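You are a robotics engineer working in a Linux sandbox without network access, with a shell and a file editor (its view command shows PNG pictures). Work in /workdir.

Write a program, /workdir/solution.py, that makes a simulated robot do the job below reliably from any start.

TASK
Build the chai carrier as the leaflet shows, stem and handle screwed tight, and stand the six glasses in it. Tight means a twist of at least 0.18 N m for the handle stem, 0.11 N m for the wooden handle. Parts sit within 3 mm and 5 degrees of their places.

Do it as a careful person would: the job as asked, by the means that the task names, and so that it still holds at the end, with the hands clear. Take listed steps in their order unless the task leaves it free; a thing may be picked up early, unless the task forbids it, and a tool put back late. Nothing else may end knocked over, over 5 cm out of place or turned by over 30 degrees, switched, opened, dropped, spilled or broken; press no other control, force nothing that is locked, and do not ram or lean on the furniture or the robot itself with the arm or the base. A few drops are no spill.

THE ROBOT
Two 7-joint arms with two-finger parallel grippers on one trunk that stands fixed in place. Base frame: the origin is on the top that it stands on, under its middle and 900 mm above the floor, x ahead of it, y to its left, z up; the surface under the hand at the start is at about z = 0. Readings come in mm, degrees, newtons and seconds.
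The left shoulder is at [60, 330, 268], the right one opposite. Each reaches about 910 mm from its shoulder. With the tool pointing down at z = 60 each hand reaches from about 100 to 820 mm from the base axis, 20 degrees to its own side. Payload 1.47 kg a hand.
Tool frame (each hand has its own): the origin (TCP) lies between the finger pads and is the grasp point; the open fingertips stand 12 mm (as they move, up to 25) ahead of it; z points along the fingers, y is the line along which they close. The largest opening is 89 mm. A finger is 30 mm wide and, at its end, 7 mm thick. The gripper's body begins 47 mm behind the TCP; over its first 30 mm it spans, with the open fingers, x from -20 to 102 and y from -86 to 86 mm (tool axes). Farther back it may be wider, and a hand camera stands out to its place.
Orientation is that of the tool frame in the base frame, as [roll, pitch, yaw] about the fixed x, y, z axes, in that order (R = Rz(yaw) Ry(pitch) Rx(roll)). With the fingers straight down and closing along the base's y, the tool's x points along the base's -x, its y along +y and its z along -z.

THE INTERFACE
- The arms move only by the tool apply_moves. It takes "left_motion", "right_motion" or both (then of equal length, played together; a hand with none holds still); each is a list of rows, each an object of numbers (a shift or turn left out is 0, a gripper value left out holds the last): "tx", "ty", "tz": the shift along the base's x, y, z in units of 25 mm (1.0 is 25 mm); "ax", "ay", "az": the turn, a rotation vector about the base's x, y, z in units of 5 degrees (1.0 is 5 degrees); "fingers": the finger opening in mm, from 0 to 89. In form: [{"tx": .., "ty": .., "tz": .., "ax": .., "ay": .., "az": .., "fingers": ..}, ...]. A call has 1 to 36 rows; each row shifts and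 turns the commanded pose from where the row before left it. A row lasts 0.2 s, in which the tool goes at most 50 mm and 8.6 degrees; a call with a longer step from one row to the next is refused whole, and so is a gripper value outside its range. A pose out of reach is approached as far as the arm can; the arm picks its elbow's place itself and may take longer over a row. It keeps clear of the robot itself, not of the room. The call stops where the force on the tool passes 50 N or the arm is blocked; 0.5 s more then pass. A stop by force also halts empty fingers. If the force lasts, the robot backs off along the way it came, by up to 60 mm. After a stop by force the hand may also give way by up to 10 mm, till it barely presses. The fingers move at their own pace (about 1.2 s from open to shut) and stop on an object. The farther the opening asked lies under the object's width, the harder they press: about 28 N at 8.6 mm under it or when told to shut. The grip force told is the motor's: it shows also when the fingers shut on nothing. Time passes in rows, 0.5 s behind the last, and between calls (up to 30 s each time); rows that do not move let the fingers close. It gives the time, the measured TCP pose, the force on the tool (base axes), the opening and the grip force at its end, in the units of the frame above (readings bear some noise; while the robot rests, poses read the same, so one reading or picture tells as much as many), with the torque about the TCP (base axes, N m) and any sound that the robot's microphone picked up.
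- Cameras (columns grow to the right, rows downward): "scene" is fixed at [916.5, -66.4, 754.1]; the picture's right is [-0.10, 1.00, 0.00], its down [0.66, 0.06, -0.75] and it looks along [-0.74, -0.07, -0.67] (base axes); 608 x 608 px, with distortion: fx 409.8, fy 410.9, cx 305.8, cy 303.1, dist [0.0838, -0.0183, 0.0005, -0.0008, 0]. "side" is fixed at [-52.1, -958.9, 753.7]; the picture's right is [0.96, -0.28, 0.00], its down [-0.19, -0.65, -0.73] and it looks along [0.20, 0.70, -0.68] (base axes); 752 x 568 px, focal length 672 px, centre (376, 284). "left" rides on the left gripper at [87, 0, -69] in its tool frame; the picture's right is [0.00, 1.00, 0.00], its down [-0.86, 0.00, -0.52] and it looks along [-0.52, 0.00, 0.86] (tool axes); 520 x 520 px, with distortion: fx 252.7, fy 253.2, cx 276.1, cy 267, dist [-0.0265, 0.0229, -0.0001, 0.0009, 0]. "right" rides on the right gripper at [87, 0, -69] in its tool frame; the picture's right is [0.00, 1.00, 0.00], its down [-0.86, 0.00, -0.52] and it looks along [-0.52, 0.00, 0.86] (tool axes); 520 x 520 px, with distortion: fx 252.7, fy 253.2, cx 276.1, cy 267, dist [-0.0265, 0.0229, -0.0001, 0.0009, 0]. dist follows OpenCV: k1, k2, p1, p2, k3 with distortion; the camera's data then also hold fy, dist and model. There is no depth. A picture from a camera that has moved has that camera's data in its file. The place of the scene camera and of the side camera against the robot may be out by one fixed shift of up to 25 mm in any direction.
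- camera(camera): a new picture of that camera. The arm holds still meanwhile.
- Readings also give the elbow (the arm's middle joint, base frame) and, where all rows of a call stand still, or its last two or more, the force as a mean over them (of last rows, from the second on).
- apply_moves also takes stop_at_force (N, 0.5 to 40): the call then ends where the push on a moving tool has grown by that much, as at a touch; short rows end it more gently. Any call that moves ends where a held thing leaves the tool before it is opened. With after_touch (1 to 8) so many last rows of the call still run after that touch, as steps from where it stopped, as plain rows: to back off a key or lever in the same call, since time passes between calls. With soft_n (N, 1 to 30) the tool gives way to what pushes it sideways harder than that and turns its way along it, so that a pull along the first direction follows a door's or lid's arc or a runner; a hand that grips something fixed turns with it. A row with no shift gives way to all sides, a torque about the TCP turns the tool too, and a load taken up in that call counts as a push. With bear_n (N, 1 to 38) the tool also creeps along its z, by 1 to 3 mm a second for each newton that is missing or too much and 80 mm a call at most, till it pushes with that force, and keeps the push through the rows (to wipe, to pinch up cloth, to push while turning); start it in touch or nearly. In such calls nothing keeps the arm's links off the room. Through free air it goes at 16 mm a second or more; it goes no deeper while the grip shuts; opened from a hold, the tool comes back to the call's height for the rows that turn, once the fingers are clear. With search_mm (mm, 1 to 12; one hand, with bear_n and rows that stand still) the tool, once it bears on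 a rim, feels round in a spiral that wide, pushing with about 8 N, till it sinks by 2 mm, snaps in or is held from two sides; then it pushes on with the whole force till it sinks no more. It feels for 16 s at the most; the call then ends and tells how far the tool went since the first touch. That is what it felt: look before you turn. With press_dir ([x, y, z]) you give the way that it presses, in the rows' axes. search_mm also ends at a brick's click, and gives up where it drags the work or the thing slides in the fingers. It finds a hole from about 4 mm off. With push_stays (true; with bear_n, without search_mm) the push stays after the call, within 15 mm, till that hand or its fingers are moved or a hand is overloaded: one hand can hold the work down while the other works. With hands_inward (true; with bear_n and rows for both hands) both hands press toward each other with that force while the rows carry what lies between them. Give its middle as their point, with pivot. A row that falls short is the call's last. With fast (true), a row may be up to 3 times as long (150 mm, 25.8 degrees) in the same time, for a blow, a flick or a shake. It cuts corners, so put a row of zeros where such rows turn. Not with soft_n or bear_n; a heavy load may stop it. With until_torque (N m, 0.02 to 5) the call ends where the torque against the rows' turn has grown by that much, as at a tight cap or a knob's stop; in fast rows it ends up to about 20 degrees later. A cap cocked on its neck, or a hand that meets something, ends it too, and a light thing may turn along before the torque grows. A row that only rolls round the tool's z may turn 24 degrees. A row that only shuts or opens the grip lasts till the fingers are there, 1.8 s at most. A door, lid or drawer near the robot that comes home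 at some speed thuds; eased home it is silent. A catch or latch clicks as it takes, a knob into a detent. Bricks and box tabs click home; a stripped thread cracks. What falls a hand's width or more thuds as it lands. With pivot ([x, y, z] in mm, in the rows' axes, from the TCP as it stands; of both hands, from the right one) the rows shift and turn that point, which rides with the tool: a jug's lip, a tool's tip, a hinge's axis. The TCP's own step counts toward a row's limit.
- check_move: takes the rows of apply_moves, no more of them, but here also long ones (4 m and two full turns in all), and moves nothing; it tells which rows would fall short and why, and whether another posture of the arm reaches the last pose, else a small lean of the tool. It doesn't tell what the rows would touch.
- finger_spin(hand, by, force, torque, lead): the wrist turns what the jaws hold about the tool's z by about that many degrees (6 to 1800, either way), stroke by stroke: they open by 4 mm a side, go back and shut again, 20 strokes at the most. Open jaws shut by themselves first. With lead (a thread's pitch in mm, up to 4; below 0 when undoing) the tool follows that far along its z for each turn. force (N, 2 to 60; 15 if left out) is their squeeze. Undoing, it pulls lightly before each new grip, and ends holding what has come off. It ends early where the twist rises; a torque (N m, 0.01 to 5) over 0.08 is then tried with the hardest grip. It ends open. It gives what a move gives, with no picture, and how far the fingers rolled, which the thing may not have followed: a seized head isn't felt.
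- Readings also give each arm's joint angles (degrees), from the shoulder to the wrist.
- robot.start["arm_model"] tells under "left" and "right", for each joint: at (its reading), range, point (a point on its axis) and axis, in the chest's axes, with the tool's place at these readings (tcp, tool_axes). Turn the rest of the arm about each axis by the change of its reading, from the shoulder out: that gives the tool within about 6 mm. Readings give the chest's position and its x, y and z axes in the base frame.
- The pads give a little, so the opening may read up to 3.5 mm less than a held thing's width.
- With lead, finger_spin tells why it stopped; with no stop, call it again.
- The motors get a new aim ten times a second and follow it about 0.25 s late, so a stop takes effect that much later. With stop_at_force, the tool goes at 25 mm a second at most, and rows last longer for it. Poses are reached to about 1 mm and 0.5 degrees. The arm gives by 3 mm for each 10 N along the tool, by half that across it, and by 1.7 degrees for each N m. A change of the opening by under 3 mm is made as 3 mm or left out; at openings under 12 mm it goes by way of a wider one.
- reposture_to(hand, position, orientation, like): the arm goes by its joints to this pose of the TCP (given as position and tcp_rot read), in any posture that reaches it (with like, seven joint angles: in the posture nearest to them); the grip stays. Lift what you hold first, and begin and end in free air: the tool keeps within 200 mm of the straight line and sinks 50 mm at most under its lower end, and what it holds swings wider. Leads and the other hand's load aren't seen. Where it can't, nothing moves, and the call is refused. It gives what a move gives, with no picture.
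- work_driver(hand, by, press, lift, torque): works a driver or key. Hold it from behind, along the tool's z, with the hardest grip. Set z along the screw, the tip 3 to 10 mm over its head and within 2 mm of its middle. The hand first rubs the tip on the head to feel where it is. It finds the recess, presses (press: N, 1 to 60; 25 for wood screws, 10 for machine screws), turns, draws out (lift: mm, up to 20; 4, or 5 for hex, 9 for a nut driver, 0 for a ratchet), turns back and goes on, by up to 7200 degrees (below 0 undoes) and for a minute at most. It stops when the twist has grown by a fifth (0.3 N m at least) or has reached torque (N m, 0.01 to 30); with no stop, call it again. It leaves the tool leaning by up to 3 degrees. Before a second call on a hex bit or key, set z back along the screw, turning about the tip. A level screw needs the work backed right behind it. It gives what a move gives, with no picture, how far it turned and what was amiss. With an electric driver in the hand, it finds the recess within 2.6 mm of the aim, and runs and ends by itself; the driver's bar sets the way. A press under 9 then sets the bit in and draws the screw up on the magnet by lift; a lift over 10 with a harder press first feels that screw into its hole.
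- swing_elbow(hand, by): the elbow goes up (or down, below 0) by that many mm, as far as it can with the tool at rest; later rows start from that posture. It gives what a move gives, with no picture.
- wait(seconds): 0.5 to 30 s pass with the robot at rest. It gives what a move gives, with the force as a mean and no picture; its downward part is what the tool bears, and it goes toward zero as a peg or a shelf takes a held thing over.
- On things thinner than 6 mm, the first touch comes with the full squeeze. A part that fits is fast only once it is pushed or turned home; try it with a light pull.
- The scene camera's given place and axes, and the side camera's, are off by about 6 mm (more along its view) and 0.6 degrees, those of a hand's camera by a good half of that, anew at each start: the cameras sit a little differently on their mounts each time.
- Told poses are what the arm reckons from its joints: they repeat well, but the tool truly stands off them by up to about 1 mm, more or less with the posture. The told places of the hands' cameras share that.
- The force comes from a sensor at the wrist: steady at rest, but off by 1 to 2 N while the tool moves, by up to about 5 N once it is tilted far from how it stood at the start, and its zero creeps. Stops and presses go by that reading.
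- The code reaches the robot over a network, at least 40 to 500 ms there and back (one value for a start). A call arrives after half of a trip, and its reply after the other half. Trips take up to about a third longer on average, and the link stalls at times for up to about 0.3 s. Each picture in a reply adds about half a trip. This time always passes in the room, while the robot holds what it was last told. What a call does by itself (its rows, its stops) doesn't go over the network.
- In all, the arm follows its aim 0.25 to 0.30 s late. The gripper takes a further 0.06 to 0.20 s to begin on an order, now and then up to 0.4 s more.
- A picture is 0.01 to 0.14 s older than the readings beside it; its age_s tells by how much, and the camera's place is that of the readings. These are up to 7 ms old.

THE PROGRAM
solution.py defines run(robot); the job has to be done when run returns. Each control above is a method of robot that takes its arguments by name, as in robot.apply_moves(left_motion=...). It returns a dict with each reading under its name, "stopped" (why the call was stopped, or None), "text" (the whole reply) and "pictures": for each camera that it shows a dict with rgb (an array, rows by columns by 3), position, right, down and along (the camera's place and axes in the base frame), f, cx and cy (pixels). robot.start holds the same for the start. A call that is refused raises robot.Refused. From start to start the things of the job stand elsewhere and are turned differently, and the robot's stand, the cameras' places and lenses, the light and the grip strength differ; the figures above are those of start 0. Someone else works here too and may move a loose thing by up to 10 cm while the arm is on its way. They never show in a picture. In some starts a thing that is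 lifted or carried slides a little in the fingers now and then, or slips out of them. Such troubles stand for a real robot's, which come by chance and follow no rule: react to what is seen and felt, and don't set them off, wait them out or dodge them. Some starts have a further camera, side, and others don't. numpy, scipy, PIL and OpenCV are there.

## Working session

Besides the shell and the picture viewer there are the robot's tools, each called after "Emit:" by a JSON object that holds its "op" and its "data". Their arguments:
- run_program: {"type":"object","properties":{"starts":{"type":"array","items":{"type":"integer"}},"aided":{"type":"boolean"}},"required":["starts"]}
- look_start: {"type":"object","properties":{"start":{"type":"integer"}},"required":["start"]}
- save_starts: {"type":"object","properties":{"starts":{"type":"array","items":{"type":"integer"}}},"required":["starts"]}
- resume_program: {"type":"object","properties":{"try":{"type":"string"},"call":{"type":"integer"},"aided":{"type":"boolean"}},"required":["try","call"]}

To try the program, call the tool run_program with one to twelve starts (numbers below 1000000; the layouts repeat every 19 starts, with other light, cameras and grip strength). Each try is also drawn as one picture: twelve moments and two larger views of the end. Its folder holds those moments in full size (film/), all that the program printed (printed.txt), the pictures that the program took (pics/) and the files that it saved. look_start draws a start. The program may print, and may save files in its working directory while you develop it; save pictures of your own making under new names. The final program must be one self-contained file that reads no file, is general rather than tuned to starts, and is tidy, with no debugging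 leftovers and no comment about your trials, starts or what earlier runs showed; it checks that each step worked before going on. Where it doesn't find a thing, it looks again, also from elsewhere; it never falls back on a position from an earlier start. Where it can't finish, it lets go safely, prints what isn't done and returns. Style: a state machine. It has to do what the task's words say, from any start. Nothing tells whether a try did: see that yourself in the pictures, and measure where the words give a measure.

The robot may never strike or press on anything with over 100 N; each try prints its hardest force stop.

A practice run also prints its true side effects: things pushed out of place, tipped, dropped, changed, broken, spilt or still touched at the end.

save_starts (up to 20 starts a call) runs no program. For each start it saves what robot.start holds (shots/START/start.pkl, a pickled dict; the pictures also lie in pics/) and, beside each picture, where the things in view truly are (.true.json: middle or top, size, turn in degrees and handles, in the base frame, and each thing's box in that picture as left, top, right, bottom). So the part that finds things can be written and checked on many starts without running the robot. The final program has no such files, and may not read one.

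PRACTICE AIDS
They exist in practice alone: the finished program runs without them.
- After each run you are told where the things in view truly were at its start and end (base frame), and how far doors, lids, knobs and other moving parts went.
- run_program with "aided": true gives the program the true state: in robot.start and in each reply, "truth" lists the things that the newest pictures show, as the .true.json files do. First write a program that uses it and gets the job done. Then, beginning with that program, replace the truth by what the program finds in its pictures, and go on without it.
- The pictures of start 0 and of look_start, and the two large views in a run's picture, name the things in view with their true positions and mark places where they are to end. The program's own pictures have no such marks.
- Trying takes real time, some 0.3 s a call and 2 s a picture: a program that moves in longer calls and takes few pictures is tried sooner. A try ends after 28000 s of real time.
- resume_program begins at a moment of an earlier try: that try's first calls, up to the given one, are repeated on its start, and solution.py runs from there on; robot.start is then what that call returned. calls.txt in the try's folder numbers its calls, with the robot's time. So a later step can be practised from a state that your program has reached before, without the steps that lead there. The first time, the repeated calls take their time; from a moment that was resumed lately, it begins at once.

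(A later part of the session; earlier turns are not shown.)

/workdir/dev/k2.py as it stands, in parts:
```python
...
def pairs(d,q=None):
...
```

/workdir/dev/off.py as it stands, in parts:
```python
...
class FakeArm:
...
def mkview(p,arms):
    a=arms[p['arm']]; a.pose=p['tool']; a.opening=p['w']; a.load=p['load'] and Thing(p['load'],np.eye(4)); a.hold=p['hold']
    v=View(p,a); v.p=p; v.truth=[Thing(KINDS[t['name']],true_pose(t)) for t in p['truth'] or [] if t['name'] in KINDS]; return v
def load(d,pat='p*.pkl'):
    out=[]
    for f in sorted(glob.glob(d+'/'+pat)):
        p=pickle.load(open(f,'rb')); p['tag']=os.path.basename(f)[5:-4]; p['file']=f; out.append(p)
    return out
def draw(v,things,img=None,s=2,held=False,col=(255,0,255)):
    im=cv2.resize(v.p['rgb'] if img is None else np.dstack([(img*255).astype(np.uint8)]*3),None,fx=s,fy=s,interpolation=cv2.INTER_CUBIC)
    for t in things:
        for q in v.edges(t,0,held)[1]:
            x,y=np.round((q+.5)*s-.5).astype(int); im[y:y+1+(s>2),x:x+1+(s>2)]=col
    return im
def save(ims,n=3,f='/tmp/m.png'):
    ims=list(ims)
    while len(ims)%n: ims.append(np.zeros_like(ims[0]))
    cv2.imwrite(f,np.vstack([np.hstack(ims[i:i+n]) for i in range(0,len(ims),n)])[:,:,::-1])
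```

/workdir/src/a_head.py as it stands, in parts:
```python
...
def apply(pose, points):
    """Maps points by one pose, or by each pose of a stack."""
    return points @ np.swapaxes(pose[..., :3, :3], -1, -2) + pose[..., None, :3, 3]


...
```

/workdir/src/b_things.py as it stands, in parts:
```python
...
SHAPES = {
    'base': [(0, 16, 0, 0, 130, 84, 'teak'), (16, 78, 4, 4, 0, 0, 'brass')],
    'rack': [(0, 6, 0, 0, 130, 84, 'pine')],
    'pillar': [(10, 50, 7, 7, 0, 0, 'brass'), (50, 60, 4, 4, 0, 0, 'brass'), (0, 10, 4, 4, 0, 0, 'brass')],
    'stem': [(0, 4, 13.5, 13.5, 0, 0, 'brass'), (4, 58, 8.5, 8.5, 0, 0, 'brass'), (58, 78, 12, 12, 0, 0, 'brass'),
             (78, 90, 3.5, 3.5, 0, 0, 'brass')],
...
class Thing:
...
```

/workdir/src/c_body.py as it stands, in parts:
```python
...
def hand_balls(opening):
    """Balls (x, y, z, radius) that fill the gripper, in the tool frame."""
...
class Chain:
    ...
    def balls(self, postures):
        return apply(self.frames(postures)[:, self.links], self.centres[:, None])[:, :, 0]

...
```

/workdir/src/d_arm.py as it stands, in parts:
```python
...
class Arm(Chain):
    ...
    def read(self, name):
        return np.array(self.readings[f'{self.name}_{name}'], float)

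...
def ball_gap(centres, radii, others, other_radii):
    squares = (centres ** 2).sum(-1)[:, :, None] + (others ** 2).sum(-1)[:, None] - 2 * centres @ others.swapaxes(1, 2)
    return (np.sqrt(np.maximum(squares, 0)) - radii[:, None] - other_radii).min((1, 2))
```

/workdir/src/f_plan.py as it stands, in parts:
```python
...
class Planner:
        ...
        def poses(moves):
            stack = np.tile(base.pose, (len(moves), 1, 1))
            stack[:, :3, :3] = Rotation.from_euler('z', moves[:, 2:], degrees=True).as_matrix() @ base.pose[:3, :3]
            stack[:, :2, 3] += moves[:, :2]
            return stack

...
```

```bash
cd /workdir && cat > dev/k3.py <<'E'
exec(open('/workdir/dev/k2.py').read().split("if __name__")[0])
print(collections.Counter((d['hit'],bool(d['good']),int(d['mode'])) for d in D))
rows=[]
for d in D:
    if d['hit']:
        g=pairs(d)[0]; e=dict(d); e['w']=89; g2=pairs(e)[0]
        if 'mast' not in g[2]: rows.append((g[2],g[1],round(g[0]),round(g[3]),d['w'],g2[1:3],round(g2[0]),d['q'],bool(d['good'])))
for r in sorted(rows,key=lambda r:r[:3])[::2]: print(*r)
E
python dev/k3.py
```

```text
Counter({(False, True, 0): 84, (True, True, 2): 69, (True, False, 1): 69, (True, True, 1): 46, (False, False, 0): 44, (True, True, 0): 22, (True, True, 3): 21, (True, False, 0): 11, (True, False, 2): 9, (False, True, 2): 8, (True, False, 3): 2})
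L0.0 H10 0 330 68.6 ('H10', 'L0.0') 0 [  23.8  -85.9  -23.4  158.3  -24.4  105.9 -135.4] True
L0.0 H10 7 322 27.7 ('H10', 'L0.0') 7 [  75.3  -75.6   -5.3  161.9   -5.1   93.7 -160.4] True
L0.0 H10 16 256 68.9 ('K', 'L1.2') 8 [-23.3 -97.6   9.  177.    9.   92.2 120. ] False
L0.0 H3 21 257 28.1 ('K', 'L0.1') 10 [  -0.3 -108.4  -38.   177.   -37.5  106.6  -15.1] False
L0.0 H6 -43 263 28.0 ('H6', 'L0.0') -43 [-170.4 -112.   -79.9  177.    -8.9  174.    50.5] False
L0.0 H8 18 253 28.1 ('H8', 'L0.0') 18 [   3.4 -100.4  -32.5  177.   -32.3   97.6   37.3] False
L0.0 K 5 286 59.9 ('K', 'L0.0') -7 [ 79.3 -73.4   8.7 164.8 -20.1  98.3 -72. ] True
L0.0 K 15 292 60.1 ('K', 'L0.0') 7 [ 55.2 -78.4   4.6 162.5   4.5  95.8 -85.4] True
L0.0 L4.13 -1 305 68.6 ('L4.13', 'L0.0') -1 [  42.8  -26.8  -26.   177.    77.    31.8 -142.4] False
L0.0 L4.13 26 294 68.9 ('K', 'column') 21 [ 35.3 -11.7  -4.  175.9  47.6  53.9  17.3] True
L0.0 L4.13 30 313 59.9 ('L4.13', 'L0.0') 30 [ 31.2 -21.9  -0.4 177.   37.3  44.9  27.2] False
L0.0 L4.13 38 357 68.6 ('L4.13', 'L0.0') 38 [-23.7 -44.3  10.6 177.   31.   46.3  52. ] False
L0.0 L4.13 44 335 59.9 ('L4.13', 'L0.0') 44 [ 37.1 -33.1  -8.5 177.   20.1  25.2 101.4] False
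L0.0 L5.15 48 339 59.9 ('L5.15', 'L0.0') 48 [ -51.9  -86.   -59.9  177.   -89.5   45.6 -134.5] False
L0.0 L5.15 48 312 59.9 ('L5.15', 'L0.0') 48 [  5.  -64.3 -61.5 177.  -51.3  72.2  46.2] False
L0.0 L5.15 48 319 27.7 ('L5.15', 'L0.0') 48 [  18.9  -69.   -60.6  177.   -61.1   68.3 -158.9] False
L0.0 L5.15 57 328 59.9 ('L5.15', 'L0.0') 57 [ 27.7 -41.1 -15.7 177.  -18.7  33.7  25.3] False
L0.0 L5.15 58 334 60.1 ('L5.15', 'L0.0') 58 [ 67.6 -43.4 -14.5 177.  -55.4  71.9 144.5] False
L0.0 L5.15 59 369 68.6 ('L5.15', 'L0.0') 59 [-30.1 -58.1  -7.8 177.    0.1  63.8  26.6] False
L0.1 H10 -2 211 59.9 ('H10', 'L0.1') -2 [  -4.3  -40.   -28.7  170.2  -20.9   78.7 -174.9] False
L0.1 H10 11 171 68.9 ('H10', 'L0.1') 11 [  80.3   37.3 -123.1  169.3   33.7   71.8  161.4] True
L0.1 H10 15 194 68.9 ('H10', 'L0.1') 15 [   3.5  -40.8  -43.5  171.6  -16.4   71.1 -147.6] True
L0.1 H10 19 213 60.1 ('H10', 'L0.1') 19 [ 76.5 -18.3   7.3 164.1  -5.8  78.4 172.2] False
L0.1 H10 26 214 59.9 ('H10', 'L0.1') 26 [ 53.4 -66.1   9.6 177.    9.6  66.7 173.8] False
L0.1 H10 33 212 27.7 ('H10', 'L0.1') 33 [  72.5  -64.4   -5.8  177.    -5.8   63.6 -166.1] False
L0.1 H8 40 184 59.9 ('H8', 'L0.1') 40 [ -9.3 -84.7 -64.  177.  -51.6  91.9  56.9] False
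L0.1 K 26 201 69.3 ('K', 'L0.1') 16 [-18.6 -82.8 -25.  177.  -25.1  81.7 107.7] False
L0.1 K 28 155 59.7 ('K', 'L0.1') 13 [ 33.3 -61.8 -33.6 175.9 -45.8  92.3 -24.7] True
L0.1 K 35 213 27.7 ('K', 'L0.1') 7 [ 14.2 -90.7 -17.3 177.  -17.3  87.2 -64.7] False
L0.1 K 38 217 59.9 ('K', 'L0.1') 25 [ 36.4 -85.7 -10.1 177.  -10.3  79.7 108.1] False
L0.1 K 46 170 68.9 ('K', 'L0.1') 35 [ 16.2 -70.8 -30.  177.  -41.2  79.5 -41.6] False
L0.1 L5.15 44 227 59.9 ('L5.15', 'L0.1') 44 [ -26.6  -85.5 -104.9  177.  -119.4   61.9 -150.7] False
L1.2 H10 0 330 68.6 ('H10', 'L1.2') 0 [ 48.3 -91.2  23.7 158.2  25.5 111.1 133.7] True
L1.2 H10 10 236 68.9 ('H10', 'L1.2') 10 [  40.4  -53.1  -10.4  174.9    8.8   82.5 -147.2] True
L1.2 H10 39 211 68.6 ('H10', 'L1.2') 39 [ 26.8 -11.6  41.8 155.6   9.5  78.8 176.6] False
L1.2 K -22 296 68.9 ('K', 'L1.2') -22 [  47.2  -87.4    8.5  165.4   37.4  114.5 -109.8] True
L1.2 L4.13 -21 287 68.6 ('L4.13', 'L1.2') -21 [ 24.  -96.5  78.5 170.1  94.8 101.1  80.9] True
L1.2 L4.13 -1 319 68.6 ('L4.13', 'L1.2') -1 [-12.5 -38.2  46.1 177.   69.1  35.6  93.8] False
L1.2 L4.13 18 357 59.9 ('L4.13', 'L1.2') 18 [  53.3  -67.3   40.5  177.    56.4   91.9 -151.1] False
L1.3 L4.11 23 368 27.7 ('K', 'column') 15 [ 54.2 -91.9  42.1 177.   27.1  90.6  93.6] False
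L1.3 L4.11 28 394 59.9 ('L4.11', 'L1.3') 28 [ 58.9 -81.2  37.3 177.   42.2  67.7 160.7] False
L1.3 L4.11 34 416 69.3 ('L4.11', 'L1.3') 34 [ -5.  -25.4  43.4 173.   35.   30.9 167.6] True
L1.3 L4.11 36 427 68.9 ('L4.11', 'L1.3') 36 [-22.4 -45.7  30.7 177.   30.2  46.4 150.4] False
L1.3 L4.12 22 375 69.3 ('L4.12', 'L1.3') 22 [ -6.6 -43.6  55.9 171.7  49.6  48.7 166.9] True
L1.4 L4.11 50 438 60.1 ('L4.11', 'L1.4') 50 [ 39.9 -55.   16.3 177.   18.1  47.7 -36. ] False
L1.4 L4.11 162 437 28.4 ('L4.11', 'L1.4') 162 [   0.5   15.6   43.3  130.8   11.5   60.2 -143.1] True
column F 11 14 59.7 ('F', 'column') 10 [ 46.2 -19.6 -17.2 176.6 -23.3  52.5  -6.6] True
column F 22 28 59.9 ('F', 'column') 26 [ 14.5 -24.8 -35.7 173.9 -27.9  59.9   1.4] True
column F 23 29 59.9 ('H10', 'column') 24 [  38.9   -4.9  -66.8  163.8   -6.5   63.4 -176.6] False
column F 25 29 68.6 ('F', 'column') 29 [  67.3   29.5    8.3  118.5   71.2   40.7 -131.7] True
column F 27 110 59.9 ('F', 'column') 19 [ 51.3 -47.8  -6.1 173.1 -17.3  82.6 -19.5] True
column F 28 40 59.9 ('F', 'column') 25 [ 33.8 -28.5  -1.6 177.   15.5  59.2  17.8] True
column F 29 35 59.9 ('F', 'column') 29 [  13.3  -26.8   -2.7  177.    17.    56.5 -160.9] False
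column F 31 88 59.9 ('F', 'column') 22 [ 33.9 -42.7  -1.5 174.9  14.   74.7  23. ] True
column F 31 28 68.6 ('F', 'column') 28 [  60.9   43.3   19.4   98.4   74.6   15.  -110.3] True
column F 33 61 28.4 ('F', 'column') 46 [ 31.2  36.   54.4 124.7  69.4   6.3  59.3] True
column F 34 95 59.7 ('F', 'column') 30 [ 23.8 -45.9 -34.5 170.4 -29.4  84.    1.1] True
column F 36 90 59.9 ('H8', 'L0.1') 43 [ 31.  -39.1  -7.9 172.1  -5.5  76.9   1.9] True
column F 38 58 59.9 ('F', 'column') 35 [ 28.2 -30.4 -16.1 173.1 -19.5  66.8  -7.3] True
column F 39 64 59.9 ('F', 'column') 39 [ 12.7 -32.  -20.4 172.8  -0.4  65.9  21.2] True
column F 40 41 68.9 ('F', 'column') 49 [ 13.2  -8.8 -44.3 163.5  -6.9  68.3   4.9] True
column H10 10 155 68.9 ('H10', 'column') 10 [  58.   -20.7   -9.6  172.6   -2.3   57.8 -175.4] False
column H10 16 148 68.9 ('H10', 'column') 16 [  38.1  -20.9  -25.7  173.4   -3.4   55.2 -165.1] True
column H10 17 236 27.7 ('H10', 'column') 17 [  61.7  -80.8  -10.8  177.   -10.8   80.9 -141.8] False
column H10 22 175 60.4 ('H10', 'column') 22 [ -16.1  -43.7  -53.6  174.7  -22.3   66.8 -138.1] True
column H10 25 238 59.9 ('H10', 'column') 25 [ 78.6 -99.4  21.8 177.   35.1  90.9 117. ] False
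column H10 33 211 28.1 ('H10', 'column') 33 [ 22.1 -17.   35.1 160.9   6.9  78.6 171.7] False
column H10 34 211 28.1 ('H10', 'column') 34 [  5.7 -14.5  15.3 160.9   1.9  78.1 176.1] False
column K 16 151 59.9 ('K', 'column') 5 [  28.8  -39.6  -15.8  174.7   20.7   78.4 -145.3] True
column K 24 127 68.9 ('K', 'column') 13 [ 73.6  37.6  11.3 110.5  39.5 -16.7 142.5] True
column K 26 129 68.6 ('K', 'column') 16 [ 65.7  44.   19.6  94.8  54.6  -1.6 -72.4] True
column K 28 129 28.4 ('K', 'column') 15 [-37.6 -29.6 -20.3 171.7  14.2  75.3  25.9] True
column K 31 135 59.9 ('F', 'column') 27 [  1.4 -45.  -21.3 176.4   3.9  70.4  37.4] True
column K 34 63 68.9 ('K', 'column') 27 [ 15.8  -6.8 -29.6 171.3  35.6  53.9  15.9] True
column K 35 186 27.7 ('K', 'column') 19 [ 24.6 -81.7  30.9 177.   16.8  87.4 111.6] False
column K 36 129 60.4 ('K', 'column') 31 [  29.9  -43.4  -17.7  177.     7.1   67.2 -144.4] False
column K 38 176 59.9 ('K', 'column') 22 [  -7.3  -55.3  -27.8  177.    16.8   75.2 -125.7] False
column K 39 111 68.6 ('F', 'column') 32 [ 20.8 -17.4  15.  168.1 -18.8  69.6 161.2] True
```

```bash
cd /workdir && cat > dev/k4.py <<'E'
exec(open('/workdir/dev/k2.py').read().split("if __name__")[0])
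import re
def cat(d,q=None):
    G=collections.defaultdict(lambda:999)
    for g,a,b,z in pairs(d,q):
        k=('col' if b=='column' else 'mast' if b=='mast' else 'sh' if b[:2]=='L0' else 'up')+'-'+('hand' if a[0]!='L' else a[:2])
        G[k]=min(G[k],g)
    return G
keys=['col-hand','sh-hand','up-hand','col-L5','sh-L5','up-L5','sh-L4','up-L4','col-L4','col-L3','mast-hand']
print(keys)
for arm,q,w in [('right',[-34.6,-50.1,-0.4,163.5,4.8,96.2,9.3],14),('right',[-32.6,-49.8,-1.2,162.8,4.2,96.3,8.7],14),('right',[95.9,59.3,-52.7,52.2,-1.7,84.8,92.9],69),('right',[93.3,57.2,-52.7,48.8,0.1,85.7,84.7],69),('left',[58.4,27.7,2.2,95.3,27.3,110.5,-152.5],24),('left',[47.1,-53,57.8,173,-27.8,83.1,109],60),('left',[51.2,-47.2,57.7,173,-16.7,72.8,109.6],60),('right',[97.8,-41.6,3.4,172.6,0.1,78.9,-4.2],69),('left',[39.5,37.7,46.9,80.5,-27.9,73.7,140.9],42)]:
    G=cat(dict(arm=arm,q=np.array(q),w=w)); c=C[arm]; o=C['left' if arm=='right' else 'right']
    P=np.r_[c.balls(np.array([q]))[0],apply(c.poses(np.array([q]))[0],hand_balls(w)[:,:3])]; r=np.r_[c.radii,hand_balls(w)[:,3]]
    og=ball_gap(P[None],r,o.balls(Arm.PARK[None]),o.radii)
    print(arm,np.array([G[k] for k in keys]),'other',og,c.poses(np.array([q]))[0][:3,3])
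# postures that were really taken
A=[]
for f in glob.glob('/workdir/runs/023_*/moves.txt'):
    for l in open(f):
        g=re.search(r'(\w+) (left|right) .* w ([\d.]+) .* q \[(.*?)\]',l)
        if g and 'fell' not in l: A.append((g[2],np.array(g[4].split(),float),float(g[3]),g[1]))
for ctl in('reposture_to','apply_moves'):
    X=np.array([[G[k] for k in keys]+[a[1][3]] for a in A if a[3]==ctl for G in [cat(dict(arm=a[0],q=a[1],w=a[2]))]])
    print(ctl,len(X)); print(np.percentile(X,[0,.3,1,5,95,99,100],axis=0).round())
H=np.array([[G[k] for k in keys]+[d['q'][3]] for d in D if d['hit'] for G in [cat(d)]])
for lim in ([14,14,14,14,14,14,14,14,14,14,14,177],[36,16,16,36,16,16,26,36,14,14,5,177],[40,20,20,40,20,20,30,38,14,14,10,173]):
    bad=(H[:,:-1]<lim[:-1]).any(1)|(H[:,-1]>=lim[-1]-.01); print(bad.mean(),(~bad).sum())
print(H[~bad].round())
E
python dev/k4.py
```

```text
['col-hand', 'sh-hand', 'up-hand', 'col-L5', 'sh-L5', 'up-L5', 'sh-L4', 'up-L4', 'col-L4', 'col-L3', 'mast-hand']
right [ 27.7  37.2  55.5 138.8 129.3 143.1 119.8  97.2 157.5 200.6 331.9] other [339.4] [ 153.1 -368.6  180.1]
right [ 30.4  37.8  59.5 142.4 132.4 147.2 123.1  99.6 161.2 202.7 333.7] other [346.7] [ 155.5 -369.2  183.2]
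right [171.7 520.4 424.6 149.5 528.9 389.  400.2 248.3 185.  216.3 346.3] other [32.9] [405.2 234.6 234.9]
right [203.  527.4 426.1 187.4 533.8 390.3 402.8 248.7 212.3 219.3 354.8] other [41.5] [416.1 237.  267. ]
left [174.8 317.2 279.4 216.3 431.3 344.9 339.5 219.7 315.  229.   93.8] other [131.7] [141.5 -54.8 199.8]
left [ 60.8  51.4  70.3  89.2  93.9  36.1 105.8  19.8 115.9 150.5 113.2] other [287.5] [241.1 249.6 231.7]
left [ 56.4  51.8  77.2  88.6  93.9  36.2 103.   19.9 113.  152.7  88.1] other [288.1] [208.5 215.9 159.9]
right [ 33.1  40.4  75.5  95.8  84.9  97.2  83.2  69.4 110.6 179.3  71.7] other [271.5] [  48.5 -233.9  103.9]
left [103.8 497.8 419.6 166.6 482.7 365.4 374.  234.4 261.2 221.3 260.6] other [36.9] [ 246.1 -254.1  200.4]
reposture_to 1635
[[ 27.  23.  41. 132. 109.  95.  87.  81. 103. 170.  19.  34.]
 [ 29.  35.  56. 141. 124. 123. 114.  90. 148. 187.  33.  43.]
 [ 49.  43.  74. 146. 131. 146. 123.  98. 158. 201.  71.  66.]
 [126. 138. 148. 184. 171. 180. 157. 115. 187. 218. 141.  88.]
 [322. 428. 401. 418. 455. 356. 355. 228. 349. 251. 574. 156.]
 [393. 515. 433. 457. 511. 380. 391. 244. 386. 252. 585. 163.]
 [503. 602. 475. 522. 552. 392. 411. 249. 417. 254. 676. 166.]]
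apply_moves 2126
[[ 27.  23.  18.  65.  49.  36.  43.  31.  56. 141.  10.  32.]
 [ 40.  38.  54.  68.  52.  43.  47.  33.  61. 149.  20.  56.]
 [ 51.  61.  78.  72.  65.  51.  54.  40.  70. 156.  26.  65.]
 [ 89.  99. 120.  93.  85. 100.  81.  70. 103. 173.  60.  87.]
 [302. 485. 431. 326. 456. 357. 356. 229. 309. 247. 514. 173.]
 [327. 558. 460. 367. 512. 381. 391. 244. 342. 251. 573. 176.]
 [349. 601. 477. 415. 553. 392. 412. 249. 375. 254. 604. 177.]]
0.6947791164658634 76
0.9036144578313253 24
0.9598393574297188 10
[[ 43. 380. 351.  99. 309. 260. 256. 171. 204. 232.  39. 128.]
 [ 40.  75. 162. 136. 120. 187. 118.  99. 140. 180. 322. 163.]
 [ 97.  98. 130. 171. 169. 151. 157. 103. 178. 205.  12. 157.]
 [141. 147.  93. 205. 198. 149. 158.  99. 177. 205. 261. 152.]
 [ 62.  70.  39. 178. 181. 137. 161.  93. 167. 203.  90. 156.]
 [276. 285. 230. 296. 300. 236. 250. 162. 254. 235. 168. 131.]
 [ 48. 406. 322. 123. 357. 264. 293. 187. 181. 217. 118. 117.]
 [109. 351. 277. 166. 294. 207. 228. 132. 219. 212.  75. 132.]
 [221. 252. 197. 204. 213. 136. 171.  77. 167. 209.  20. 150.]
 [152. 422. 354. 166. 448. 347. 352. 222. 192. 221. 158.  93.]]
```

```bash
cd /workdir && tail -12 runs/023_start9/log.txt | cut -c1-220; tail -8 runs/023_start9/moves.txt | cut -c1-260; echo; awk '$1>128 && $1<138' runs/023_start9/moves.txt | cut -c1-230
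```

```text
 718.9   follow rack[ 296. -249.   59.] moved [0.4 0.1] true-est [-1.  -0.8  0. ] yaw 20.0 est -159.5 tilt 0 score 0.38 seen 0.63
 718.9   shows glass[ 238. -318.   58.] True score 0.13 [-1.5  0.3  0. ] true-est [-1.4  0.7  0.5] yaw 86.0 est -174.5 tilt 0
 718.9 stand_glass
 718.9 grasp glass[406. 236.  42.] plan(42,right,g15)
 725.9   picture 63 grasp
 725.9   follow glass[406. 236.  42.] moved [-0.1 -0.8] true-est [ 0.2 -0.9  0.5] yaw 172.0 est -49.1 tilt 0 score 0.42 seen 1.00
 733.1   grasped w 56.0 hold [19.5  0.  73.8] F [ 0.4 -0.2  0.1] q [ 61.9  49.4   2.1  69.6 -18.4  64.2 -74.2]
 736.2   EVENT apply_moves stopped in row 5 (right hand): the held thing left the tool; the commanded pose is now the measured one [] [405.3 235.  213.7]
 736.2 TROUBLE in stand_glass : stopped in row 5 (right hand): the held thing left the tool; the commanded pose is now the measured one
 736.2 recover
 736.2 survey
 736.2 END troubles 3 real 1045 cpu 39
 722.7 reposture_to right 0 {} [ 375.  -189.2  309.7] w 68.8 F [ 0.5 -0.3 -0.2] T [0.04, 0.08, -0.01] q [ 24.6 -14.3   2.2 116.8  -3.7  91.4 -25.9]  
 724.3 reposture_to right 0 {} [421.3  39.7 287.1] w 68.8 F [-0.1  0.  -0.3] T [0.0, -0.01, 0.0] q [ 47.9  18.6   1.5  81.9  -7.8  91.9 -50.2]  
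 725.9 reposture_to right 0 {} [405.4 235.5 233.5] w 68.8 F [ 0.2 -0.2 -0.3] T [0.03, 0.04, 0.01] q [ 63.6  46.8   0.8  48.4 -15.2  88.2 -77.2]  
 728.5 apply_moves right 6 {} [405.4 235.3 119.4] w 68.8 F [-0.2  0.   0.2] T [0.01, -0.03, 0.01] q [ 62.2  46.6   2.1  67.5 -17.7  69.  -75.5]  
 731.0 apply_moves right 9 {'stop_at_force': 7} [405.6 235.2  76.3] w 68.8 F [ 0.3 -0.2  0.2] T [0.02, 0.07, 0.0] q [ 61.9  49.5   2.1  69.6 -18.4  64.2 -74.2]  
 733.1 apply_moves right 1 {} [405.6 235.3  76.5] w 56.0 F [ 0.4 -0.2  0.1] T [0.03, 0.08, 0.0] q [ 61.9  49.4   2.1  69.6 -18.4  64.2 -74.2]  
 734.6 apply_moves right 4 {} [405.9 234.7  96.9] w 56.0 F [-0.4 -0.4 -1.2] T [0.05, -0.05, 0.02] q [ 61.8  47.9   2.3  69.  -18.2  66.3 -74.7]  
 736.2 apply_moves right 5 {} [405.3 235.  213.7] w 48.0 F [ 0.1 -0.3 -0.2] T [0.03, 0.03, 0.0] q [ 61.9  44.1   3.5  56.4 -17.4  82.2 -78.8] stopped in row 5 (right hand): the held thing left the tool; the comma 

 128.3 apply_moves right 5 {} [ 430.1 -419.3   96.7] w 28.2 F [ 0.5 -0.1  0.3] T [0.01, 0.07, -0.01] q [-13.7  -4.1   0.2 145.7   0.   38.4  99.8]  
 130.8 apply_moves right 9 {'stop_at_force': 7} [ 429.4 -419.5   54.7] w 27.5 F [ 0.2 -0.2  0.4] T [0.04, 0.03, 0.0] q [-13.7   2.5   0.1 147.3   0.   30.3  99.7]  
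 132.4 apply_moves right 1 {} [ 429.3 -419.5   54.6] w 14.1 F [ 0.2 -0.2  0.3] T [0.03, 0.02, 0.0] q [-13.7   2.4   0.1 147.3   0.   30.3  99.7]  
 133.9 apply_moves right 4 {} [ 429.7 -419.6   74.8] w 14.1 F [ 0.3 -0.1 -0.8] T [0.02, 0.04, -0.01] q [-13.7  -0.8   0.  146.7   0.   34.1  99.7]  
 135.5 apply_moves right 4 {} [ 429.7 -419.6  178.9] w 0.0 F [ 0.4 -0.3  0.3] T [0.05, 0.07, 0.0] q [-13.6 -13.6   0.1 139.7   0.   53.8  99.8] stopped in row 4 (right hand): the held thing left the tool; the comma 
 137.5 apply_moves right 4 {} [ 429.7 -419.4  203.1] w 9.9 F [ 0.4 -0.4  0.2] T [0.06, 0.06, -0.01] q [-13.7 -15.5   0.1 137.3   0.   58.2  99.7]  
```

```bash
cd /workdir && awk '$1>490 && $1<660' runs/023_start3/log.txt | cut -c1-200; grep -h "follow rack" runs/023_start{1,4,5}/log.txt | grep LOST | head -8
```

```text
 493.2   picture 46 confirm
 493.2   follow rack[272.   3.  59.] moved [-0.  -0.1] true-est [1.5 0.5 0. ] yaw -93.0 est -93.5 tilt 0 score 0.43 seen 0.99
 493.2   shows glass[233.  83.  58.] False score 0.08 [-0.6  0.6  0. ] true-est [0.7 1.  0.5] yaw 171.0 est -123.5 tilt 0
 493.2   ORACLE shows True
 493.2 stand_glass
 493.2 grasp glass[374. 276.  42.] plan(23,right,g0)
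 496.9   picture 47 grasp
 496.9   follow glass[374. 276.  42.] moved [-0.4 -2.2] true-est [1.3 1.2 0.5] yaw 59.0 est -10.9 tilt 0 score 0.32 seen 1.00
 502.9   grasped w 56.8 hold [ 0.5  0.  76.4] F [ 0.6 -0.1  0.6] q [62.6 52.  -0.2 64.4  0.4 63.6 -1.6]
 510.7   picture 48 carry
 510.7   follow rack[272.   3.  59.] moved [-0.5 -0.2] true-est [2.  0.7 0. ] yaw -93.0 est -93.5 tilt 0 score 0.33 seen 0.78
 510.7   inspect  [ 0.5  0.  76.4] w 56.8 true-est(tool) [0.8 0.2 0. ] tilt 0 
 516.5   lowered 0.6 [0.2 0.6] F [0.3 0.1 0.3]
 519.5   picture 49 confirm
 519.5   follow rack[272.   2.  59.] LOST score 0.30 seen 0.83
 519.5 TROUBLE in stand_glass : the glass does not show in its seat
 519.5 recover
 519.5 survey
 539.0   follow rack[272.   2.  59.] moved [1.7 1.3] true-est [ 0.3 -0.6  0. ] yaw -93.0 est -93.2 tilt 0 score 0.30 seen 1.00
 560.0   follow rack[274.   4.  59.] moved [-0.6 -0.4] true-est [ 0.9 -0.2  0. ] yaw -93.0 est -93.4 tilt 0 score 0.30 seen 1.00
 560.0   shows glass[312. -77.  58.] True score 0.11 [0.9 1.4 0. ] true-est [-0.3  0.3  0.5] yaw 67.0 est 86.6 tilt 0
 560.0   parts True base[273.   3.  39.] rack[273.   3.  59.]* stem[273.   3. 107.]* pillar[ 194. -110.   36.]* pillar[ 338. -119.   36.]* pillar[208. 125.  36.]* pillar[352. 117.  36.]* glass[322.  7
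 560.0 stand_glass
 560.0 grasp glass[359. 396.  42.] plan(43,left,g15)
 571.0   picture 56 grasp
 571.0   follow glass[359. 396.  42.] moved [ 0.3 -0.5] true-est [ 0.1 -0.7  0.5] yaw 49.0 est 21.4 tilt 0 score 0.48 seen 1.00
 577.3   grasped w 57.2 hold [-20.4   0.   74. ] F [-0.5 -0.1  0.6] q [ -8.2  -7.4   1.9 151.9 -14.3  47.1 145.7]
 587.2   picture 57 carry
 587.2   follow rack[273.   3.  59.] LOST score 0.22 seen 0.87
 587.2 TROUBLE in stand_glass : the carrier is not where it was
 587.2 recover
 587.2 put_back left
 593.3   picture 58 carry
 593.3   inspect  [-20.4   0.   74. ] w 57.2 true-est(tool) [-1.1 -0.1 -0.5] tilt 0 
 600.1   lowered 0.1 [0.7 0.1] F [-0.5 -0.1  0.8]
 603.6 survey
 617.5   follow rack[273.   3.  59.] moved [0.5 0.8] true-est [ 0.5 -0.9  0. ] yaw -93.0 est -93.3 tilt 0 score 0.30 seen 1.00
 639.0   follow rack[274.   4.  59.] moved [-0.6 -0.4] true-est [ 1.1 -0.5  0. ] yaw -93.0 est -93.4 tilt 0 score 0.30 seen 1.00
 639.0   parts True base[273.   3.  39.] rack[273.   3.  59.]* stem[273.   3. 107.]* pillar[ 194. -110.   36.]* pillar[ 338. -119.   36.]* pillar[208. 126.  36.]* pillar[352. 117.  36.]* glass[322.  7
 639.0 stand_glass
 639.0 grasp glass[360. 397.  42.] plan(43,left,g15)
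 649.5   picture 65 grasp
 649.5   follow glass[360. 397.  42.] moved [ 0.2 -0.5] true-est [ 0.3 -1.2  0.5] yaw 49.0 est 17.8 tilt 0 score 0.47 seen 1.00
 655.4 TROUBLE in grasp : the fingers have no proper grip on the glass
 655.4 recover
 658.8 survey
 592.6   follow rack[216. -41.  59.] LOST score 0.30 seen 0.83
 677.8   follow rack[217. -42.  59.] LOST score 0.30 seen 0.83
 762.5   follow rack[217. -42.  59.] LOST score 0.30 seen 0.82
 912.0   follow rack[217. -42.  59.] LOST score 0.27 seen 0.82
 596.2   follow rack[201. -84.  59.] LOST score 0.28 seen 0.81
 653.2   follow rack[202. -85.  59.] LOST score 0.28 seen 1.00
 671.6   follow rack[202. -85.  59.] LOST score 0.29 seen 0.81
 728.9   follow rack[202. -85.  59.] LOST score 0.28 seen 1.00
```

```bash
cd /workdir && cat > dev/v10.py <<'E'
# v10.py file... : picture with the true outlines, and evidence maps
exec(open('/workdir/dev/off.py').read())
arms={n:FakeArm(n) for n in('left','right')}
ims=[]; mats=sys.argv[1].split(',')
for f in sys.argv[2:]:
    p=pickle.load(open(glob.glob('/workdir/runs/'+f+'*.pkl')[0],'rb')); a=arms[p['arm']]; a.mount=p['mount']
    v=mkview(p,arms); p['rgb']=(255*(p['rgb']/255.)**.7).astype(np.uint8)
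    ims.append(draw(v,[],s=2)[100:900,150:950])
    ims+=[draw(v,[t for t in v.truth if SHAPES[t.kind][0][6]==m],img=v.evidence[m],s=2)[100:900,150:950] for m in mats if m]
save(ims,3)
E
python dev/v10.py pine,glass 023_start3/p049 023_start3/p057; grep -h "picture.*carry" runs/023_start4/log.txt | tail -3
```

```text
 826.6   picture 82 carry
 831.5   picture 83 carry
 905.3   picture 91 carry
```

View /tmp/m.png

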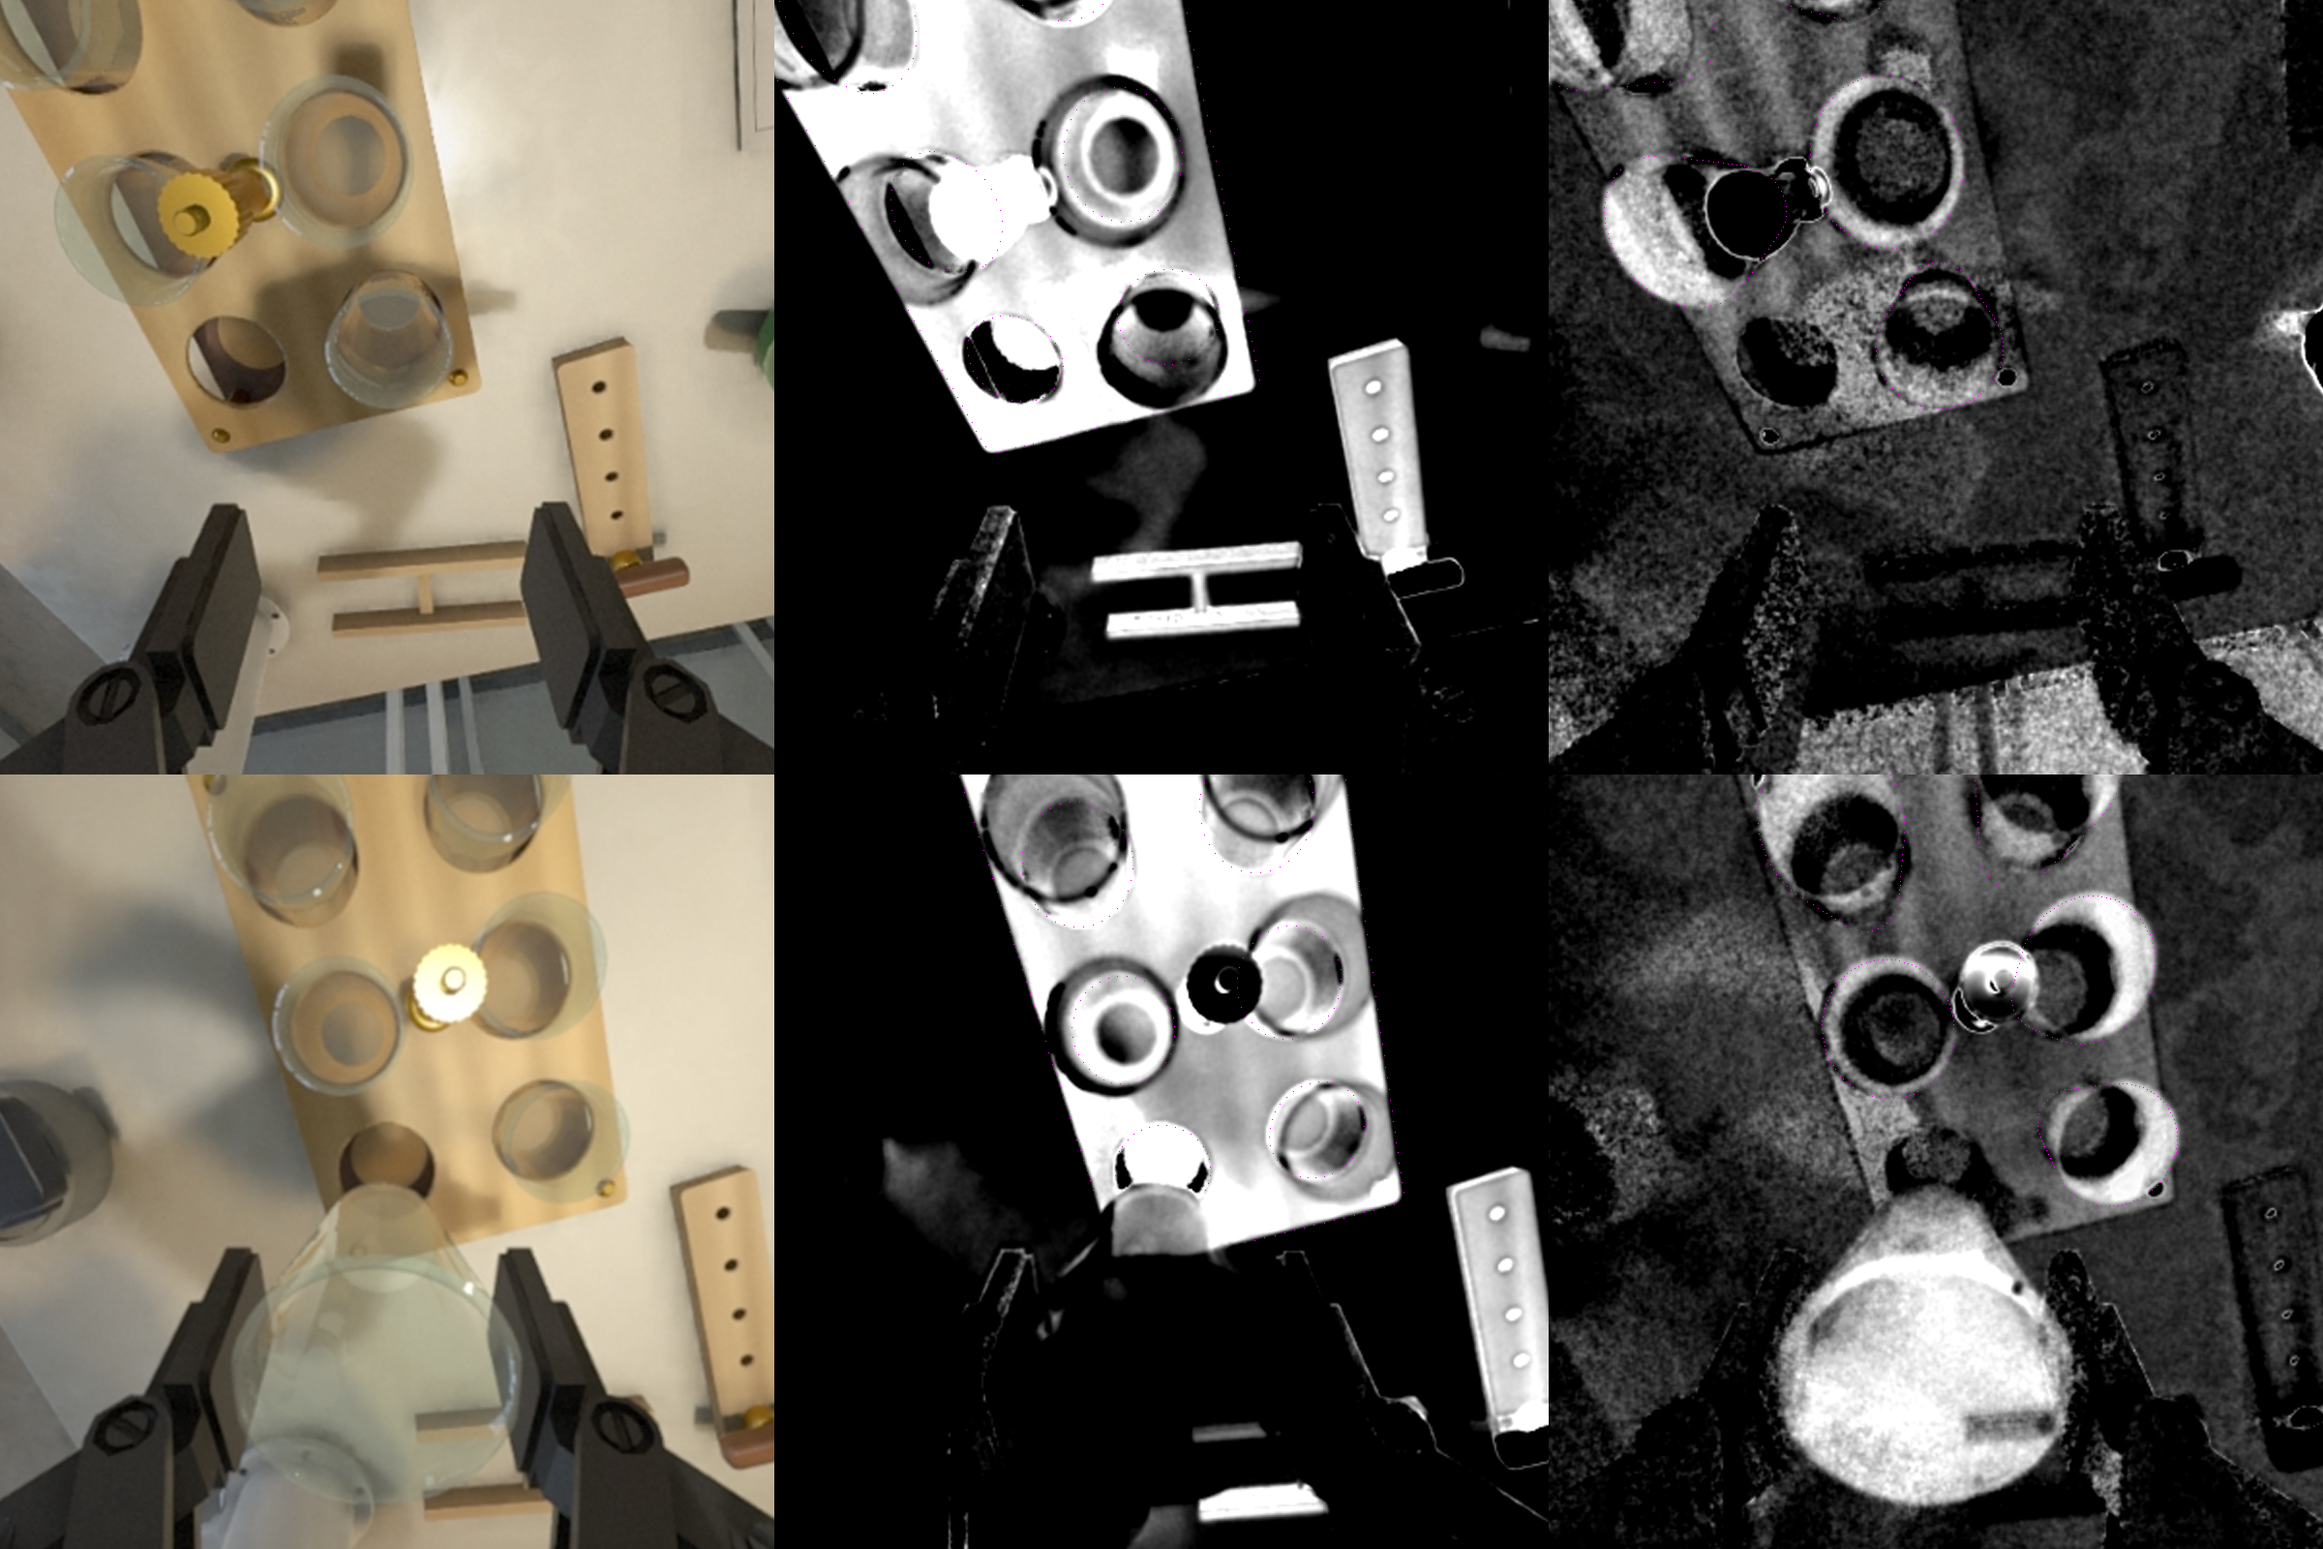

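```bash
cd /workdir && grep -h -B3 "SHIFTED" runs/023_start{2,1,6,7,8}/log.txt | grep "picture\|SHIFTED" | cut -c1-110; cat > dev/v8.py <<'E'
exec(open('/workdir/dev/off.py').read())
arms={n:FakeArm(n) for n in('left','right')}
ims=[]
for f in sys.argv[1:]:
    p=pickle.load(open(glob.glob('/workdir/runs/'+f+'*.pkl')[0],'rb')); a=arms[p['arm']]; a.mount=p['mount']
    v=mkview(p,arms); p['rgb']=(255*(p['rgb']/255.)**.6).astype(np.uint8)
    th=[Thing(p['load'],p['tool']@p['hold'])] if p['load'] else []
    im=draw(v,th,held=True,s=3); ev=draw(v,th,img=v.evidence[SHAPES[p['load']][0][6]],held=True,s=3)
    ims+=[im[720:1500,610:1040],ev[720:1500,610:1040]]
save(ims,6)
E
```

```text
 134.4   picture 16 carry
 134.4   inspect SHIFTED [-0.1  0.1 66.4] w 13.6 true-est(tool) [ -1.5   0.2 -17.7] tilt 0 MISSED
 165.3   picture 19 carry
 165.3   inspect SHIFTED [ 0.2 -0.  66.3] w 14.0 true-est(tool) [ -1.1  -0.2 -17.8] tilt 0 MISSED
 179.2   picture 23 carry
 179.2   inspect SHIFTED [-0.4  0.  41.3] w 14.1 true-est(tool) [-1.3 -0.8  6.7] tilt 0 MISSED
 565.9   picture 52 carry
 565.9   inspect SHIFTED [-0.2  0.  26.8] w 23.9 true-est(tool) [ 2.1 -0.1  4.5] tilt 1 MISSED
 600.8   picture 56 carry
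 600.8   inspect SHIFTED [ 4.6  0.5 20.5] w 23.9 true-est(tool) [ 0.2 -0.  10. ] tilt 0 MISSED
 686.0   picture 66 carry
 686.0   inspect SHIFTED [ 3.5  0.3 21.2] w 23.9 true-est(tool) [ 0.  -0.   9.6] tilt 0 MISSED
 770.7   picture 76 carry
 770.7   inspect SHIFTED [ 3.9  0.8 20.9] w 23.9 true-est(tool) [-0.2 -0.2  8.9] tilt 1 MISSED
 367.3   picture 36 carry
 367.3   inspect SHIFTED [ 0.4  0.  84.4] w 24.9 true-est(tool) [-0.8  0.3  0.1] tilt 0 
 677.2   picture 65 insert
 677.2   inspect SHIFTED [-0.4 -0.  34.6] w 24.1 true-est(tool) [ 1.6  0.8 -1.6] tilt 4 
 296.8   picture 32 carry
 296.8   inspect SHIFTED [-0.2  0.  75.9] w 24.4 true-est(tool) [ 1.4 -0.9 -1.5] tilt 0 
 643.1   picture 53 carry
 643.1   inspect SHIFTED [-0.1  0.  27.3] w 24.0 true-est(tool) [ 2.6 -0.6  3.2] tilt 0 MISSED
```

```bash
cd /workdir && python dev/v8.py 023_start2/p016 023_start1/p023 023_start6/p036 023_start1/p052 023_start8/p053 023_start6/p065
```

```text
(no output)
```

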